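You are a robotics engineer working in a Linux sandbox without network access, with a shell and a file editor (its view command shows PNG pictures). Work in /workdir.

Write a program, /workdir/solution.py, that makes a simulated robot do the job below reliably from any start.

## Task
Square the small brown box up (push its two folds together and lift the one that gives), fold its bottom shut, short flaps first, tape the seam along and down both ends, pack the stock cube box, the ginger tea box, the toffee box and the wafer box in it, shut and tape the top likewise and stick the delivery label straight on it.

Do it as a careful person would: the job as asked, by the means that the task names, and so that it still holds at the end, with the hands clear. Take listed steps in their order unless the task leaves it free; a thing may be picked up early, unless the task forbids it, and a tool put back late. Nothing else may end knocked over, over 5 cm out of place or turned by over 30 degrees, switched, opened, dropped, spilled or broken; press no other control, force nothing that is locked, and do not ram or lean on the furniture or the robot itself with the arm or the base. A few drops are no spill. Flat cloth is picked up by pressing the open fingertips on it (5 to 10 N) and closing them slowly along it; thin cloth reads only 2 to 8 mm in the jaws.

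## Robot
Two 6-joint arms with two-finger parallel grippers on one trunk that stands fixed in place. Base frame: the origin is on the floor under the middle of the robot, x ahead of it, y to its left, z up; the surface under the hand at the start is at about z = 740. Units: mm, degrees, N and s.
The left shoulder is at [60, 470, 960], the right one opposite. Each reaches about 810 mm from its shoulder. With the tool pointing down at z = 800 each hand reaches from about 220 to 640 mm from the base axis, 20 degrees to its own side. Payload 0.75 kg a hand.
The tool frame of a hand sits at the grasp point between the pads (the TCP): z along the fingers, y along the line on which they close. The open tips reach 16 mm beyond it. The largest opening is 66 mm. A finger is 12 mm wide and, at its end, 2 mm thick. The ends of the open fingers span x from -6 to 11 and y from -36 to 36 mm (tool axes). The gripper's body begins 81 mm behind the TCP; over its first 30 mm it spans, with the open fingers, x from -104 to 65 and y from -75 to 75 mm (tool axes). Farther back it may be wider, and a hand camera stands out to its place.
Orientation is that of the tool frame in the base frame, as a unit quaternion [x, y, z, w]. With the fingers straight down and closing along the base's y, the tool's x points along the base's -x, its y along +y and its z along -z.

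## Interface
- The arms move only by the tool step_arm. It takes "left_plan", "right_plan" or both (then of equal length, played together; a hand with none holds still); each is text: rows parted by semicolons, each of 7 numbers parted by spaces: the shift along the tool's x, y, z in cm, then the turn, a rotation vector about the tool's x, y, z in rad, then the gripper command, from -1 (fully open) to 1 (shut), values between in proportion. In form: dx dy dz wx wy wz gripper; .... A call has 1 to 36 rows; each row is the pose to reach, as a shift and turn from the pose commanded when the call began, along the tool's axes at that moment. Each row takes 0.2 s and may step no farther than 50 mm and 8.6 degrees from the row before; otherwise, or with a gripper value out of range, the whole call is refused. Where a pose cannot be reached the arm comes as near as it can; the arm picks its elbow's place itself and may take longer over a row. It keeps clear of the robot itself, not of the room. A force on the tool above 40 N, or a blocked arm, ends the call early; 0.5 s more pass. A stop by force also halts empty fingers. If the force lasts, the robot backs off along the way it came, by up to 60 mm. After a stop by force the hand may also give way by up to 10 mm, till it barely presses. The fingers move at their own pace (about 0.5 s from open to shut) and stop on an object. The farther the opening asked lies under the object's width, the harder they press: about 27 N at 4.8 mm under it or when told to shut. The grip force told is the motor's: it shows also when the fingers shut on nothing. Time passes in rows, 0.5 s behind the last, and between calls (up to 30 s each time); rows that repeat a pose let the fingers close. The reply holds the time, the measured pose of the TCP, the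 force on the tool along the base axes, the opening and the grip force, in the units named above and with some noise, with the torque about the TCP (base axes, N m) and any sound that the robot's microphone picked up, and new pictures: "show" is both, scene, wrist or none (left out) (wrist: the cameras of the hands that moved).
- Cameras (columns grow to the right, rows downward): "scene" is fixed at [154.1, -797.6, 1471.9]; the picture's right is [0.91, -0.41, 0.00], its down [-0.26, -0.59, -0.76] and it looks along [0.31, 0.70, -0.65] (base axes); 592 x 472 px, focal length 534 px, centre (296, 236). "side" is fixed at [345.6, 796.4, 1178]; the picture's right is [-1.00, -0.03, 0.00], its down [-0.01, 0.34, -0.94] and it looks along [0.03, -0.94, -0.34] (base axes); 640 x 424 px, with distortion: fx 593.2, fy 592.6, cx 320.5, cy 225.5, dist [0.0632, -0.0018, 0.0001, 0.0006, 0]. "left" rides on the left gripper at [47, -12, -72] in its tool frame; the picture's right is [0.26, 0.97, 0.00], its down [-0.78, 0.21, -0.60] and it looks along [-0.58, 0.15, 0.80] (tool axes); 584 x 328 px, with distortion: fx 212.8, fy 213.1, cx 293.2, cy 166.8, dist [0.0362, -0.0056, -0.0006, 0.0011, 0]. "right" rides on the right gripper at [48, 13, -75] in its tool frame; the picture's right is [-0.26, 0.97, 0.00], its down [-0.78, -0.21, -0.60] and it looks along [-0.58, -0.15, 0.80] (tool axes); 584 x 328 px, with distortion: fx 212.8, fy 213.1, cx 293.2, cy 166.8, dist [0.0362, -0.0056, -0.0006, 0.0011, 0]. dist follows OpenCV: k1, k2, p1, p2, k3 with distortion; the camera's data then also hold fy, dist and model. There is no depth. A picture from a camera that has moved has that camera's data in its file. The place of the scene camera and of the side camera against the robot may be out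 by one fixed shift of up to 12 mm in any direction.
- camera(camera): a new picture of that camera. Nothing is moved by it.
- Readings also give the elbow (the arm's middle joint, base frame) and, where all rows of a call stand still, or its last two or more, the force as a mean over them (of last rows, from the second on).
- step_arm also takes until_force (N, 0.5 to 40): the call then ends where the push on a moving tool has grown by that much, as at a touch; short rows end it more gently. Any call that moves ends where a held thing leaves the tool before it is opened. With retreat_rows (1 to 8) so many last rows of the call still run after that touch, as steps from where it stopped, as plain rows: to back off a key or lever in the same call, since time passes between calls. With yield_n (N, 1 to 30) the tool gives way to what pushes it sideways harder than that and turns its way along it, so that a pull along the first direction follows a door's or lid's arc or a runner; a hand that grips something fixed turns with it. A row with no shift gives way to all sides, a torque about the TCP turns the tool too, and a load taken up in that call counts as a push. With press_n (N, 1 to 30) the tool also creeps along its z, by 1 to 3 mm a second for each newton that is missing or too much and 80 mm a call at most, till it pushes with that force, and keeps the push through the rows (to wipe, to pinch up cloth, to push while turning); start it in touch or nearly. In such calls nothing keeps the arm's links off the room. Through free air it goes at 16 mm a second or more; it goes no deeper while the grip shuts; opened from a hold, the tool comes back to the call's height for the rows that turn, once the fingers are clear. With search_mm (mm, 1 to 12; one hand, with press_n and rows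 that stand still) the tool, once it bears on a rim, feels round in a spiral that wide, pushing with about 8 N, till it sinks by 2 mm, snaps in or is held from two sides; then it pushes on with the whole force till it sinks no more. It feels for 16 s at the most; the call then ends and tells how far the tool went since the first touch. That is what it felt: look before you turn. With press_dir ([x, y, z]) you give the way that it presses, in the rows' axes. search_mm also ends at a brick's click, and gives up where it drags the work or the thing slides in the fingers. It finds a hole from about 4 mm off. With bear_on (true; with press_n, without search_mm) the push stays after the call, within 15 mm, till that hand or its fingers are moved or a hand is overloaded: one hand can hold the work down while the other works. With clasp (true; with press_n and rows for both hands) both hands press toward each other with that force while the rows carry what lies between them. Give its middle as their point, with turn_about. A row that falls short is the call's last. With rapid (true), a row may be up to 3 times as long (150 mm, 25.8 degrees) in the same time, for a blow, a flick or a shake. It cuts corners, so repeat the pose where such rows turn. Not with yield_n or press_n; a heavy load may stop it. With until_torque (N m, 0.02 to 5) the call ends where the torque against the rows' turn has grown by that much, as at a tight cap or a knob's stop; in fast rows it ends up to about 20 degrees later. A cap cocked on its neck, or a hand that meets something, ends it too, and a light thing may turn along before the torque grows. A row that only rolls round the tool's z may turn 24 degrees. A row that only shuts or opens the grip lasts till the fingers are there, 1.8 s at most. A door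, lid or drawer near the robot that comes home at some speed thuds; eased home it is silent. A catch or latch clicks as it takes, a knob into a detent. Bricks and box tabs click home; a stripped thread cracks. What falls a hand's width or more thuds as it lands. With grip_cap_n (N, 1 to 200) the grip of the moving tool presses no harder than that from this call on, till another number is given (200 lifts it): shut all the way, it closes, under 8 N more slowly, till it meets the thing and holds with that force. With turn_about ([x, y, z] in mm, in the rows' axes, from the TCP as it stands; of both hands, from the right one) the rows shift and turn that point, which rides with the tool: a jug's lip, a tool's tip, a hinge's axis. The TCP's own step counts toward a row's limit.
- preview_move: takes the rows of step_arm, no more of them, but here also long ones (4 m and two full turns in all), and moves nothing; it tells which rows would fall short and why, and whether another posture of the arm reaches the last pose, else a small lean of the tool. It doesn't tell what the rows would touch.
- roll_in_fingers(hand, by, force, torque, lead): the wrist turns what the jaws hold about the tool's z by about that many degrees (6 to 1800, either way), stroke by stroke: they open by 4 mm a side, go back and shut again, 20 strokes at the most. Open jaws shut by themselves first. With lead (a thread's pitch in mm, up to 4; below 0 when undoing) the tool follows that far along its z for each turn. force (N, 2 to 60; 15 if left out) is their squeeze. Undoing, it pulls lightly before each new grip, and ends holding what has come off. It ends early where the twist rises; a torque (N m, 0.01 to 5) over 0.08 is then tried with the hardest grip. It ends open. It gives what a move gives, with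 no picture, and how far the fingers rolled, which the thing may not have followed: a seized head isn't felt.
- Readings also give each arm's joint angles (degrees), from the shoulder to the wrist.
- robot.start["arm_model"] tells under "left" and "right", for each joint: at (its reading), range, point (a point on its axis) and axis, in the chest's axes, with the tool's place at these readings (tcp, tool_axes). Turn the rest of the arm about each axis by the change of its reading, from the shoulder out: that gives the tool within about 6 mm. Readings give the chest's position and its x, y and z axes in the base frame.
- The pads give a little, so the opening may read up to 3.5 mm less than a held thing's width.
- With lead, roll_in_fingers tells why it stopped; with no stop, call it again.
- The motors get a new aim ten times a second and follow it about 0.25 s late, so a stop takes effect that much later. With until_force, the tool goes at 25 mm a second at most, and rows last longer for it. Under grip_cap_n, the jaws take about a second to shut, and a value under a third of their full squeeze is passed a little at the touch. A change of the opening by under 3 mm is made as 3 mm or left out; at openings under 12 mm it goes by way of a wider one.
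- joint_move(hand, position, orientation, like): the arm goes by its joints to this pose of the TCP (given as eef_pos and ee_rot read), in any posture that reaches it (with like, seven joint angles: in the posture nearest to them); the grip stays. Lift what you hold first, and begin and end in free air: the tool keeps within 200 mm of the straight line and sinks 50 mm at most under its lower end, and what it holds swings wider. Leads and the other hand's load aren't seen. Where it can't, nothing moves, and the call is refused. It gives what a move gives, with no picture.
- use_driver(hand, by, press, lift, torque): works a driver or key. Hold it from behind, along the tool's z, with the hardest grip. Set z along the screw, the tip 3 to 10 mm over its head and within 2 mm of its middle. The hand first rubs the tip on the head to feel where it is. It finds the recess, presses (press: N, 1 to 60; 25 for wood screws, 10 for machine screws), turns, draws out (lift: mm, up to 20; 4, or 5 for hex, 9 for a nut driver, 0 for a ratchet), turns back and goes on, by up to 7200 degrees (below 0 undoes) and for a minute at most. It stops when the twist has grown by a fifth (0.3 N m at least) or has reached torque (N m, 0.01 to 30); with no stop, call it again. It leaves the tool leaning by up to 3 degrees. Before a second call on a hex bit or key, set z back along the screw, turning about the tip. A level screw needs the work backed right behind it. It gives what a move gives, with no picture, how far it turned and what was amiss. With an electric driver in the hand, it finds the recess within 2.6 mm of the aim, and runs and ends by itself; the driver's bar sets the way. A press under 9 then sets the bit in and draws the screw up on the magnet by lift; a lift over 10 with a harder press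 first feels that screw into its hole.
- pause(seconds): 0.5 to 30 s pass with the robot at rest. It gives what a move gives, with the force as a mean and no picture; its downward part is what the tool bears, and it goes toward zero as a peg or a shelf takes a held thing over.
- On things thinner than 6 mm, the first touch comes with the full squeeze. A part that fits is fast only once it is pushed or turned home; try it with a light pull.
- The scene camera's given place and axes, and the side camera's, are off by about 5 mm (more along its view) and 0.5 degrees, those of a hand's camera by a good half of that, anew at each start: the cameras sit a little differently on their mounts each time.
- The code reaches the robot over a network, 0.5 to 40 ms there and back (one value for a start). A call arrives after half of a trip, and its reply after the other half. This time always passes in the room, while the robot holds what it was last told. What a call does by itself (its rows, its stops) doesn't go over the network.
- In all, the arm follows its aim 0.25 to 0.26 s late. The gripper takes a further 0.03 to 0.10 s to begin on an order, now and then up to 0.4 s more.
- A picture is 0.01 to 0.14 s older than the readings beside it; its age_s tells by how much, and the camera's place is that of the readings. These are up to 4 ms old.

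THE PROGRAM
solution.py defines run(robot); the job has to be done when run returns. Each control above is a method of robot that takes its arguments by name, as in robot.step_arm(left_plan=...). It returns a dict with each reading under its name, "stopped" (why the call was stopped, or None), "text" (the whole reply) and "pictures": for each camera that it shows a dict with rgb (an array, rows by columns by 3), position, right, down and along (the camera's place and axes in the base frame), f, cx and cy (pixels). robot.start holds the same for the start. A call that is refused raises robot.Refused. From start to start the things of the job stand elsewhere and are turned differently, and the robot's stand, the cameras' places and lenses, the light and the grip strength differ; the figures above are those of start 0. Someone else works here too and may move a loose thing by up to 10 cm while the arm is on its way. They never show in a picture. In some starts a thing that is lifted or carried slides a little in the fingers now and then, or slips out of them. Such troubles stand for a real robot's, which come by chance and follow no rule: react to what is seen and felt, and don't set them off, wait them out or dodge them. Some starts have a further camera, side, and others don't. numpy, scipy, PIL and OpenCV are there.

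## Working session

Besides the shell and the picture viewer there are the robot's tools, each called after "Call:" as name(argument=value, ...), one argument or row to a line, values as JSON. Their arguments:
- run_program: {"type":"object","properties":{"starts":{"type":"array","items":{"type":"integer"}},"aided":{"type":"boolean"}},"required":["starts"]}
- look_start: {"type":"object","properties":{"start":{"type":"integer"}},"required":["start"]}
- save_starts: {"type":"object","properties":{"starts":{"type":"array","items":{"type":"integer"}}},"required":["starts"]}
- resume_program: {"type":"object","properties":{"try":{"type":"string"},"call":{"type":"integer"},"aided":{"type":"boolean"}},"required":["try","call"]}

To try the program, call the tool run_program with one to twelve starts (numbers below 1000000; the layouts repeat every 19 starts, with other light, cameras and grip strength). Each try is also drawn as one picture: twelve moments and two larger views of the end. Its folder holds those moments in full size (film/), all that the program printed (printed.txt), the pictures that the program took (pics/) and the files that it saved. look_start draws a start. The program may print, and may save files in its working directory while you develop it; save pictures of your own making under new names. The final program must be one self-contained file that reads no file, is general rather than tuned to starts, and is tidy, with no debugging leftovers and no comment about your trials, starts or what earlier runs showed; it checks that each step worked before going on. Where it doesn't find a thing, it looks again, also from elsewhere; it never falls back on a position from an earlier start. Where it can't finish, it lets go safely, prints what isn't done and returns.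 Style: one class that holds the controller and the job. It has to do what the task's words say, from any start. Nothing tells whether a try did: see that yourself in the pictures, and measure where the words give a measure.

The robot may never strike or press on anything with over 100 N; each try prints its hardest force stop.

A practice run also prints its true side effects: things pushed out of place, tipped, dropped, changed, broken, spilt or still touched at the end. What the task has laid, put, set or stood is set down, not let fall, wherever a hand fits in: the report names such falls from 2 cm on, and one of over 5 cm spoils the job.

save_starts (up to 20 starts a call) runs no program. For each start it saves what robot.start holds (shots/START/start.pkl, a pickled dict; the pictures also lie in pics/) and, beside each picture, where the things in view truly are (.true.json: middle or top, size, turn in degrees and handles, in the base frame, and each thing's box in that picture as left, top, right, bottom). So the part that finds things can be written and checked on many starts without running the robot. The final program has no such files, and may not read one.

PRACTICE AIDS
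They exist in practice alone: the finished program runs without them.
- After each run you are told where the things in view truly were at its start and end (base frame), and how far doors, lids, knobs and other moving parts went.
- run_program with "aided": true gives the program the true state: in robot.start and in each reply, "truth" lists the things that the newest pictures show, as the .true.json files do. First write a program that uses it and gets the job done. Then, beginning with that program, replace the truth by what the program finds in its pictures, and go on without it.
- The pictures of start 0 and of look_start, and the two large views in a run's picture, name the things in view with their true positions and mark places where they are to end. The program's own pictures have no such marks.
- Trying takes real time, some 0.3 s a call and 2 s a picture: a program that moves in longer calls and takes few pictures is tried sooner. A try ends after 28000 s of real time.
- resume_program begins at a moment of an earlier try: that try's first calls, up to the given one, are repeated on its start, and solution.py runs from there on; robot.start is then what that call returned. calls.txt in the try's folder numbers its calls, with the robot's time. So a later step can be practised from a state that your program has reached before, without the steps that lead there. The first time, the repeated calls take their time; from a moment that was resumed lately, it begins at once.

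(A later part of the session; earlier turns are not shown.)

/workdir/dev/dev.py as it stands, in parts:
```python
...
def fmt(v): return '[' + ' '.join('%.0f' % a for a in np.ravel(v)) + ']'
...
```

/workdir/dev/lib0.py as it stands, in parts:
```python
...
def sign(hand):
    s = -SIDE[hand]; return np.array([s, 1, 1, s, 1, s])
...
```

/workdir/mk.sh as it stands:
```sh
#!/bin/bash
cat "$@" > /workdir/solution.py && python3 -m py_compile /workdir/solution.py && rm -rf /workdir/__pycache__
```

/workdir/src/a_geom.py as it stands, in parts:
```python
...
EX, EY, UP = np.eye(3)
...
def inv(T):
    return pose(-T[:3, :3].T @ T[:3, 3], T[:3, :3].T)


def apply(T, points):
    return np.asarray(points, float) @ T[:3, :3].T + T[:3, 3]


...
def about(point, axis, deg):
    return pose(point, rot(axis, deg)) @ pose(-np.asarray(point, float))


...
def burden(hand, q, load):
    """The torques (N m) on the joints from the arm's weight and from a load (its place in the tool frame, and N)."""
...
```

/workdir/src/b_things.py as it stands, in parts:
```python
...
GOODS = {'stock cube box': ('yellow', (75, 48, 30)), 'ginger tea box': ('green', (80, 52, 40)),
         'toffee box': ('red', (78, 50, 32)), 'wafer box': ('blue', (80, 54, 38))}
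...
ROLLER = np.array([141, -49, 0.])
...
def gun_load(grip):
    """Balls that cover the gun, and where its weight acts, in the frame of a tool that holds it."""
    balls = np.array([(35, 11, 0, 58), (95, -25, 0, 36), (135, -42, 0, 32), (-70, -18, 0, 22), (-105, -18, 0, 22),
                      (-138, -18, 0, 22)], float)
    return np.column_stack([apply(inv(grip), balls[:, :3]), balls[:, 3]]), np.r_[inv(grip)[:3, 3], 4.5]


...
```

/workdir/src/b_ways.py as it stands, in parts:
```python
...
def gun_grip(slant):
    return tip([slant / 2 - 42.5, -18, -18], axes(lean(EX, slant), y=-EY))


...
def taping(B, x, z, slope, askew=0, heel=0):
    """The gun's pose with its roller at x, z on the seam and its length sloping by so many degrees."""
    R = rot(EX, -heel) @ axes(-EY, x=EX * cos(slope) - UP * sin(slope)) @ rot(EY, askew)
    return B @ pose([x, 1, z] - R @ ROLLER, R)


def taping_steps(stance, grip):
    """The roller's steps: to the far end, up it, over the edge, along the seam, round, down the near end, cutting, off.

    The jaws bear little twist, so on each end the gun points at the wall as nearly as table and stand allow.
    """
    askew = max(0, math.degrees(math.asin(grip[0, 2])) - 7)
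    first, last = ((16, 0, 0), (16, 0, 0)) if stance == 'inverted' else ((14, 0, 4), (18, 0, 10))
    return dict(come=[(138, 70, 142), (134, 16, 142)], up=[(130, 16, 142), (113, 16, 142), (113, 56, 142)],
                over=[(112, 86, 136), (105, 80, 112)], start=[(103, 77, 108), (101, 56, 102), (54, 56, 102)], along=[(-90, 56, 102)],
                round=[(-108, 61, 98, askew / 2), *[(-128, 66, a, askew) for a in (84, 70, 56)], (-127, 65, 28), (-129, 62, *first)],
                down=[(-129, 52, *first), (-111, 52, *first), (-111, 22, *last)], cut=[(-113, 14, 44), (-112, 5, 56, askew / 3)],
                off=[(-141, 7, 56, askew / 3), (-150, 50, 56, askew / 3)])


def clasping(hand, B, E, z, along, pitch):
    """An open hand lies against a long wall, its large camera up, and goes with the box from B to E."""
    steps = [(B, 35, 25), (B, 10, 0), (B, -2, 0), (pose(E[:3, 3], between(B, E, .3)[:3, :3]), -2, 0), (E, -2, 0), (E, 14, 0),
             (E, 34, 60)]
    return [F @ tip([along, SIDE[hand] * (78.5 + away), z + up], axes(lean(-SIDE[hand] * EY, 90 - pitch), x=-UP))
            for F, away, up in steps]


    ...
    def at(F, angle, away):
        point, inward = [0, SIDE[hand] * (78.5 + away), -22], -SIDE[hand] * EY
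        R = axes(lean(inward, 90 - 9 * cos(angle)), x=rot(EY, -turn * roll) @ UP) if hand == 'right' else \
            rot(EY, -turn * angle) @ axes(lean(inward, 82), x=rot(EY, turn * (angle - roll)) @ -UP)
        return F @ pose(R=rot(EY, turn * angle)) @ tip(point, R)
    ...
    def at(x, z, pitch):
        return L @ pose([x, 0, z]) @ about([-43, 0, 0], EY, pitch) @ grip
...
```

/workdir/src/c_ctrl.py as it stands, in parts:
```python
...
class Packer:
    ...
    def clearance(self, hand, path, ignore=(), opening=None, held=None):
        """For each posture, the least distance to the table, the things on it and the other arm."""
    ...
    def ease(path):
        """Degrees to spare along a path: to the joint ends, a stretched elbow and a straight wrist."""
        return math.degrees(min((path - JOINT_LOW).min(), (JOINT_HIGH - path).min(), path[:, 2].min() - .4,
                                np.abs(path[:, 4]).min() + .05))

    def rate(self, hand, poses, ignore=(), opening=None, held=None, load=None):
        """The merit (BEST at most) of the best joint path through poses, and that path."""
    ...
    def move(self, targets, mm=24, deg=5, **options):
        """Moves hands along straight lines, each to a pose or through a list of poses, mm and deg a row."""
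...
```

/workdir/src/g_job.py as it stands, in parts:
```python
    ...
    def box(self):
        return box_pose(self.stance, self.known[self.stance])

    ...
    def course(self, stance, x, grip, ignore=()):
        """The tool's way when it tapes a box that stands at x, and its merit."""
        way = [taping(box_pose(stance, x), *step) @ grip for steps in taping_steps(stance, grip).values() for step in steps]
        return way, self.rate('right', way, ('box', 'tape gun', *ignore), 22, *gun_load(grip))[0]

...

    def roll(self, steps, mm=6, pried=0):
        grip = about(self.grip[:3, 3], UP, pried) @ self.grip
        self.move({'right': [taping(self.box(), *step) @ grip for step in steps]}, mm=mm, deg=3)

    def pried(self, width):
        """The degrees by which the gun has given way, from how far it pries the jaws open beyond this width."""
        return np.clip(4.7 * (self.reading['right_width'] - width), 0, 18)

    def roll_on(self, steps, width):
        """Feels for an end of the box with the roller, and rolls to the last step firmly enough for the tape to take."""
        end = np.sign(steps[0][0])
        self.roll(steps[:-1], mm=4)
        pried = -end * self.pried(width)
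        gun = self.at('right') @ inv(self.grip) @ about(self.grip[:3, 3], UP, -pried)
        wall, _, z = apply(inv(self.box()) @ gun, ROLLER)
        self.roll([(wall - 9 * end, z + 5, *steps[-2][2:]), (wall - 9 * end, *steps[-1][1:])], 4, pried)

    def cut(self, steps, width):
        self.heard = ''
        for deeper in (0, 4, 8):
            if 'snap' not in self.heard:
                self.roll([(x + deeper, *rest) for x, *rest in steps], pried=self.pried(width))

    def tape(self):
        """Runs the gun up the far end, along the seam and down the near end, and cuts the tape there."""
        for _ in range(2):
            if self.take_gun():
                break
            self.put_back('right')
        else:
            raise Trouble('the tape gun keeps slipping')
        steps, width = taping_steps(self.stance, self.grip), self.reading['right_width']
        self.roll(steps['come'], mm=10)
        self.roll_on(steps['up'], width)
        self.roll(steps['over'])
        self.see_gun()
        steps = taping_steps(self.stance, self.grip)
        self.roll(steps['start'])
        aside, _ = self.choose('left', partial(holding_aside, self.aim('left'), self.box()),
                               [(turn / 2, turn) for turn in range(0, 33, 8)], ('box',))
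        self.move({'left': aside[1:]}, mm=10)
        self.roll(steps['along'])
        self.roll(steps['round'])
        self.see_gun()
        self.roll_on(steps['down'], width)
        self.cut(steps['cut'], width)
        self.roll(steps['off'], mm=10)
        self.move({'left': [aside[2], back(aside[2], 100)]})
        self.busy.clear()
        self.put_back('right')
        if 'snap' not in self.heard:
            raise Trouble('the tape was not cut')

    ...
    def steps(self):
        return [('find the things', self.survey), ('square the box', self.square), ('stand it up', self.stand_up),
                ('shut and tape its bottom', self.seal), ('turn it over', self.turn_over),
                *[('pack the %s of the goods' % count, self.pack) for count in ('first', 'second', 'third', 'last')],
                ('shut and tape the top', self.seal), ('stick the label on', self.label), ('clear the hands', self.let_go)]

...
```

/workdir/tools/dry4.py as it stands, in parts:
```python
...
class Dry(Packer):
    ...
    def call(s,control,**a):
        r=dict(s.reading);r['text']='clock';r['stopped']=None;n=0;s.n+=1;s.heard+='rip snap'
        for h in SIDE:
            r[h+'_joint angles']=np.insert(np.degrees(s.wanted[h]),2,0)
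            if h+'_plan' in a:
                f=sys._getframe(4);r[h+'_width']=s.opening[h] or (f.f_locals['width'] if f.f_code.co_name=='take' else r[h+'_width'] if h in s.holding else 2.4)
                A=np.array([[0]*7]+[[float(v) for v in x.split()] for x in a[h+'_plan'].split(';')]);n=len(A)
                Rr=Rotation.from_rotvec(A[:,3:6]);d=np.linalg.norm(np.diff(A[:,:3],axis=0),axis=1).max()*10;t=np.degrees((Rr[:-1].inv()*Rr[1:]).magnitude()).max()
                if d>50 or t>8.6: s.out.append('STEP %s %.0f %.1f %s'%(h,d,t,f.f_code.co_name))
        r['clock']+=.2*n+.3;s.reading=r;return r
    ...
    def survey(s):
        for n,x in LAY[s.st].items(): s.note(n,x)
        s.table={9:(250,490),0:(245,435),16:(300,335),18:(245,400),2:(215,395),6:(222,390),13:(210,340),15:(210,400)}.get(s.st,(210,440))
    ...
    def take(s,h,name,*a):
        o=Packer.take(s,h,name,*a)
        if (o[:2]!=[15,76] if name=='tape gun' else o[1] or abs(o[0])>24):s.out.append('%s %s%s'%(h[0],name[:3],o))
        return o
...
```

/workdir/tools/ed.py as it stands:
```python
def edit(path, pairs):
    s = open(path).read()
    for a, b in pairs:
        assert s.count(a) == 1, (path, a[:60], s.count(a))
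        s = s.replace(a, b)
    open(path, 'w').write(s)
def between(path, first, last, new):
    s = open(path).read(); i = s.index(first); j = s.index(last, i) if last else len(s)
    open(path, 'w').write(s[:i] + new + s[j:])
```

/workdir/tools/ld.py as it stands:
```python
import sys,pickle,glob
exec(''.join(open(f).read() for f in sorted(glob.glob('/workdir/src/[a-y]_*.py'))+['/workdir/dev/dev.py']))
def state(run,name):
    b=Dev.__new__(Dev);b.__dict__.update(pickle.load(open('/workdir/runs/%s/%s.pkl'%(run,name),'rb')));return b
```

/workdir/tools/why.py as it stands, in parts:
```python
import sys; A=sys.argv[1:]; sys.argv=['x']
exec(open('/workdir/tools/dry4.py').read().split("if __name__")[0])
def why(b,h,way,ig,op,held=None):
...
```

```bash
cd /workdir && cat > lt <<'E'
#!/bin/bash
/workdir/lg $1 $2 $3 xxx | grep -E "roll:|heard|^PASS|seal/tape:" | sed -E 's/[a-z_\/]*roll:[0-9]+ //; s/R \[[-0-9 ]+\] //; s/roller //; s/ \|//g; s/F\[[-0-9 ]+\] //; s/phi //; s/ w21.8//; s/seal\/tape:[0-9]+ L \[[-0-9 ]+\]/L/' | awk '{b=$0; sub(/.* box /,"",b); if(b==last) sub(/ box \[.*/,""); else if ($0~/ box /) last=b; print}' | tr '\n' '~' | sed -E 's/~> [0-9]+ heard:/ </g; s/rip,? ?/r/g' | tr '~' '\n'
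E
./lt 068_start7 120 400 | grep -vE 'fk \[-?[0-9]+ -?[0-9]+ 7[0-9]\]( < snap)?$' | sed -E 's/fk \[[-0-9 ]+\]//' | cut -c1-120 | tr '\n' '~' | sed -E 's/(PASS[^~]*)~/\1: /g' | tr '~' '\n'; grep HUE runs/068_start7/log.txt | cut -c1-200
```

```text
140 e[0 0 -4] 142 t89 [136 -10 17]  box [2 -4 0]
141 e[5 -8 -4] w22.1 139 t90 [128 -11 8]  < r
142 e[3 -5 -8] w22.4 139 t90 [128 -10 44] 
145 e[0 0 4] 104 t90 [48 -7 66]  < snap, rr
146 L e[2 -8 41] w65.3
PASS 102 58 0: 147 e[1 1 -5] 103 t89 [16 -11 81]  box [2 -5 0]
148 e[2 1 2] 104 t90 [-75 -6 65]  box [2 -4 0] < rrr
PASS 102 58 3: 151 e[2 1 3] 103 t87 [-74 -5 66]  < snap, rrr
PASS 102 58 6: 154 e[1 0 3] 104 t84 [-75 -6 67]  < snap, rrr
PASS 102 58 -3: 157 e[0 1 3] 104 t93 [-78 -8 66]  < snap, rrr
PASS 102 58 -6: 160 e[0 0 3] 104 t95 [-78 -10 68]  < snap, rrr
PASS 102 52 0: 163 e[0 1 7] w22.1 105 t90 [-79 -8 66]  < snap, rrr
PASS 102 52 3: 166 e[1 -1 7] w22.1 106 t87 [-81 -5 67]  < rrr
PASS 102 52 6: 169 e[2 0 8] w22.1 106 t85 [-80 -3 68]  < snap, rrr
PASS 102 52 -3: 172 e[1 -1 6] w22.1 105 t96 [-80 1 66]  < rrr
PASS 102 52 -6: 175 e[2 0 6] w22.1 106 t99 [-82 1 68]  < rrr
PASS 92 50 0: 178 e[2 -1 9] w22.1 96 t90 [-82 -8 66]  < rrr
PASS 92 50 3: 181 e[1 -2 12] 94 t90 [-76 1 66]  < rrrr
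PASS 92 50 6: 184 e[3 -1 10] w22.4 96 t84 [-81 -8 67]  < snap, rrr
PASS 92 50 -3: 187 e[1 0 11] w22.1 96 t96 [-83 1 67]  < rrr
PASS 92 50 -6: 190 e[0 -1 12] 94 t100 [-79 3 68]  < rrr
192 e[1 0 4] 105 t93 [-98 2 67]  < r
193 e[1 0 -3] 56 t102 [-137 5 59] 
194 e[1 -1 -3] 19 t91 [-134 -1 48] 
196 e[-5 1 -3] w22.4 21 t91 [-125 -9 33] 
197 e[-5 1 -1] w22.4 19 t92 [-126 -8 10]  < r
198 e[-3 2 -1] w23.1 61 t93 [-133 -14 -1]  < rsnap
199 e[0 0 -7] w23.1 62 t92 [-172 -15 36] 
200 L e[0 -3 -6] w65.3
241 e[0 0 -4] 142 t89 [136 -9 16]  box [4 -2 0]
242 e[5 -8 -4] w22.4 138 t90 [129 -12 4]  < r
243 e[3 -6 -7] w22.4 140 t90 [130 -12 48]  < r
246 e[1 0 4] 104 t90 [49 -6 66]  < rr
247 L e[3 -7 41] w65.3
PASS 102 58 0: 249 e[2 1 2] 104 t90 [-77 -6 66]  < rrr
PASS 102 58 3: 252 e[2 1 3] 104 t87 [-76 -6 67]  < snap, rrr
PASS 102 58 6: 255 e[2 0 3] 104 t84 [-76 -4 67]  < snap, rrr
PASS 102 58 -3: 258 e[2 0 4] 104 t93 [-74 -7 66]  < snap, rrr
PASS 102 58 -6: 261 e[1 0 3] 105 t96 [-78 -8 67]  < snap, rrr
PASS 102 52 0: 264 e[2 -1 6] w22.1 106 t90 [-80 -7 66]  < rrr
PASS 102 52 3: 267 e[1 0 7] w22.1 105 t89 [-79 -1 66]  < snap, rrr
PASS 102 52 6: 270 e[2 0 6] w22.4 106 t86 [-82 0 67]  < rrr
PASS 102 52 -3: 273 e[2 -1 6] w22.1 106 t97 [-82 6 68]  < rrr
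PASS 102 52 -6: 276 e[1 0 7] w22.1 105 t100 [-81 6 69]  < rrr
PASS 92 50 0: 279 e[2 0 9] w22.4 96 t91 [-83 -4 65]  < rrr
PASS 92 50 3: 282 e[3 -1 11] w22.1 94 t90 [-75 2 66]  < rrr
PASS 92 50 6: 285 e[3 -1 12] w22.1 95 t86 [-77 -1 67]  < snap, rrr
PASS 92 50 -3: 288 e[2 0 10] w22.1 96 t93 [-82 -7 67]  < snap, rrr
PASS 92 50 -6: 291 e[1 -1 12] 94 t98 [-78 -1 68]  < rrr
293 e[2 1 4] 104 t90 [-97 -2 66]  < r
294 e[3 0 -4] 56 t101 [-136 -1 59] 
295 e[2 -1 -2] 19 t90 [-134 -7 49] 
297 e[-4 3 -3] w22.1 20 t91 [-124 -6 35]  < r
298 e[-5 2 0] w22.4 19 t91 [-124 -5 9]  < r
299 e[-3 2 1] w22.8 60 t93 [-130 -12 0]  < snap
300 e[2 0 -5] w22.8 62 t92 [-170 -15 37] 
301 L e[1 -2 -5] w65.3 red t [159 -51 1051] y-24 t92
HUE 1 [3 -1 -1 2 -1 -0] [-5 -7 -1 -4 -8 -2]
HUE 1 [0 -2 1 1 2 2] [-3 -4 -8 -4 -2 -4]
HUE 1 [41 37 34 34 36] [-13 -17 -12 -10 -21]
HUE 0 [21 17 16 17 19 21 26 30 34 35 39 41 45 49 54 56] [-11 -10 -11 -10 -9 -10 -13 -12 -14 -16 -14 -20 -21 -19 -23 -27]
HUE -1 [78 77 74 78 81 78] [-12 -13 -11 -17 -19 -17]
```

```bash
cd /workdir; cat > /tmp/e.py <<'E'
exec(open('tools/ed.py').read())
between('src/b_ways.py',"    first, last = ((16","def clasping",'''    first, last = ((5, 0, 0), (7, 0, 0)) if stance == 'inverted' else ((11, 0, 12), (17, 0, 14))
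    return dict(come=[(136, 70, 146), (134, 20, 150)], up=[(131, 20, 150), (111, 20, 150), (111, 58, 157)],
                over=[(112, 86, 140), (105, 80, 108)], start=[(104, 77, 100), (104, 51, 94), (56, 51, 94)], along=[(-92, 51, 94)],
                round=[(-108, 58, 94, askew / 2), *[(-128, 66, a, askew) for a in (84, 70, 56)], (-127, 65, 28), (-129, 62, *first)],
                down=[(-129, 53, *first), (-108, 53, *first), (-108, 20, *last)], cut=[(-113, 14, 44), (-112, 5, 56, askew / 3)],
                off=[(-141, 7, 56, askew / 3), (-150, 50, 56, askew / 3)])


''')
between('src/g_job.py','    def roll(self, steps','    def tape(self)','''    def roll(self, steps, mm=6, pried=0):
        """Takes the gun through some steps, and gives what was heard: tape rips as it is laid, and snaps as it is cut."""
        grip, self.heard = about(self.grip[:3, 3], UP, pried) @ self.grip, ''
        self.move({'right': [taping(self.box(), *step) @ grip for step in steps]}, mm=mm, deg=3)
        return self.heard

    def pried(self, width):
        """The degrees by which the gun has given way, from how far it pries the jaws open beyond this width."""
        return np.clip(4.7 * (self.reading['right_width'] - width), 0, 18)

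    def roll_on(self, steps, width):
        """Feels for an end of the box with the roller and rolls along it, again and harder if the tape does not take."""
        before, (x, *first), (_, *last) = steps
        end = np.sign(x)
        for harder in (0, 3, 6):
            taken = 'rip' in self.roll([before, (x - end * harder, *first)], 4, -end * self.pried(width))
            pried = -end * self.pried(width)
            gun = self.at('right') @ inv(self.grip) @ about(self.grip[:3, 3], UP, -pried)
            wall, _, z = apply(inv(self.box()) @ gun, ROLLER)
            aim = wall - end * (11 + harder)
            if 'rip' in self.roll([(aim, z + 5, *first[1:]), (aim, *last)], 4, pried) and taken or harder == 6:
                return
            self.roll([(before[0] + 5 * end, *last), (before[0] + 5 * end, *first)], 8, pried)

    def cut(self, steps, width):
        return any('snap' in self.roll([(x + deeper, *rest) for x, *rest in steps], 6, self.pried(width)) for deeper in (0, 4, 8))

''')
edit('src/g_job.py',[("        self.cut(steps['cut'], width)","        cut = self.cut(steps['cut'], width)"),("        if 'snap' not in self.heard:\n            raise","        if not cut:\n            raise")])
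edit('tools/dry4.py',[("s.heard+='rip snap'","s.heard='rip snap'")])
E
python3 /tmp/e.py; cat > /tmp/b.py <<'E'
src=open('/workdir/tools/dry4.py').read().split("if __name__")[0]; exec(src)
b=Dry(7); b.survey()
for x in ([355,-130,-31],[355,-130,-25],[345,-140,-37],[385,-130,-34]):
  for stance in ('inverted','upright'):
    for sl in (15,7):
      g=gun_grip(sl);way,m=b.course(stance,np.array(x),g,GOODS); p=b.rate('right',way,('box','tape gun',*GOODS),22,*gun_load(g))[1]
      c=b.clearance('right',p,('box','tape gun','arm',*GOODS),22,gun_load(g)[0])
      print(x,stance[:3],sl,'m%.0f ease %.0f tq %.1f'%(m,b.ease(p),burden('right',p,gun_load(g)[1])[:,1].max()),'far %.0f near %.0f'%(c[:10].min(),c[10:].min()),fmt(np.degrees(p.min(0)[3:])),fmt(np.degrees(p.max(0)[3:])))
E
python3 /tmp/b.py
```

```text
[355, -130, -31] inv 15 m17 ease 14 tq 12.0 far 89 near 28 [-94 -72 -123] [75 -11 124]
[355, -130, -31] inv 7 m20 ease 21 tq 11.7 far 89 near 27 [-80 -70 -117] [62 -19 117]
[355, -130, -31] upr 15 m12 ease 15 tq 12.2 far 16 near 9 [-86 -73 -123] [76 -25 116]
[355, -130, -31] upr 7 m12 ease 17 tq 12.0 far 16 near 6 [-76 -71 -114] [64 -35 108]
[355, -130, -25] inv 15 m-5 ease 18 tq 12.7 far 89 near 28 [-97 -75 -118] [70 -16 131]
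[355, -130, -25] inv 7 m9 ease 20 tq 12.4 far 89 near 27 [-84 -71 -112] [56 -17 123]
[355, -130, -25] upr 15 m-20 ease 9 tq 12.9 far 16 near 6 [-90 -75 -117] [70 -29 123]
[355, -130, -25] upr 7 m-8 ease 11 tq 12.6 far 16 near 6 [-81 -72 -108] [57 -34 115]
[345, -140, -37] inv 15 m21 ease 11 tq 11.0 far 89 near 28 [-91 -74 -128] [80 -8 117]
[345, -140, -37] inv 7 m25 ease 24 tq 10.7 far 89 near 27 [-76 -71 -123] [69 -21 110]
[345, -140, -37] upr 15 m21 ease 22 tq 11.3 far 16 near 9 [-82 -73 -128] [83 -24 108]
[345, -140, -37] upr 7 m19 ease 22 tq 11.1 far 16 near 6 [-71 -71 -120] [72 -38 100]
[385, -130, -34] inv 15 m14 ease 14 tq 12.3 far 89 near 28 [-95 -71 -124] [74 -11 126]
[385, -130, -34] inv 7 m17 ease 21 tq 12.0 far 89 near 27 [-80 -68 -118] [61 -19 118]
[385, -130, -34] upr 15 m0 ease 13 tq 12.5 far 16 near 9 [-86 -71 -125] [75 -25 118]
[385, -130, -34] upr 7 m9 ease 15 tq 12.3 far 16 near 6 [-75 -69 -116] [63 -34 110]
```

```bash
cd /workdir && ls && wc -l src/*.py
```

```text
dev
exp
lg
lt
mk.sh
mk2.sh
pics
runs
shots
solution.py
src
src_old
start0
tools
trs
view
  212 src/a_geom.py
   43 src/b_box.py
   97 src/b_see.py
   99 src/b_things.py
  200 src/b_ways.py
  350 src/c_ctrl.py
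  114 src/d_look.py
  137 src/e_find.py
  113 src/f_carry.py
  521 src/g_job.py
    4 src/z_run.py
 1890 total
```

```bash
cd /workdir && time python3 tools/dry4.py 7 16 2>&1 | tail -30
```

```text
7 t1066 n331 p70 cpu20 | bench [355 -130 -34]; slide-turn_over
16 t1171 n368 p75 cpu49 | bench [385 -130 -34]; fill [400 -235 6]; waf->[383 200]; fold:1595 r m-0(e2 c143); slide-turn_over; r sto[36, 28, 1]; take_gun:1692 r m0(e13 c9)
real	0m51.105s
user	1m10.348s
sys	0m0.286s
```

```bash
cd /workdir && ./mk2.sh exp/j2.py && cat exp/j2.py && cat mk2.sh && wc -l solution.py
```

```text
def run(robot):
    Dev(robot).work()
#!/bin/bash
cd /workdir; ./mk.sh src/[a-y]_*.py dev/dev.py "$@"
2012 solution.py
```

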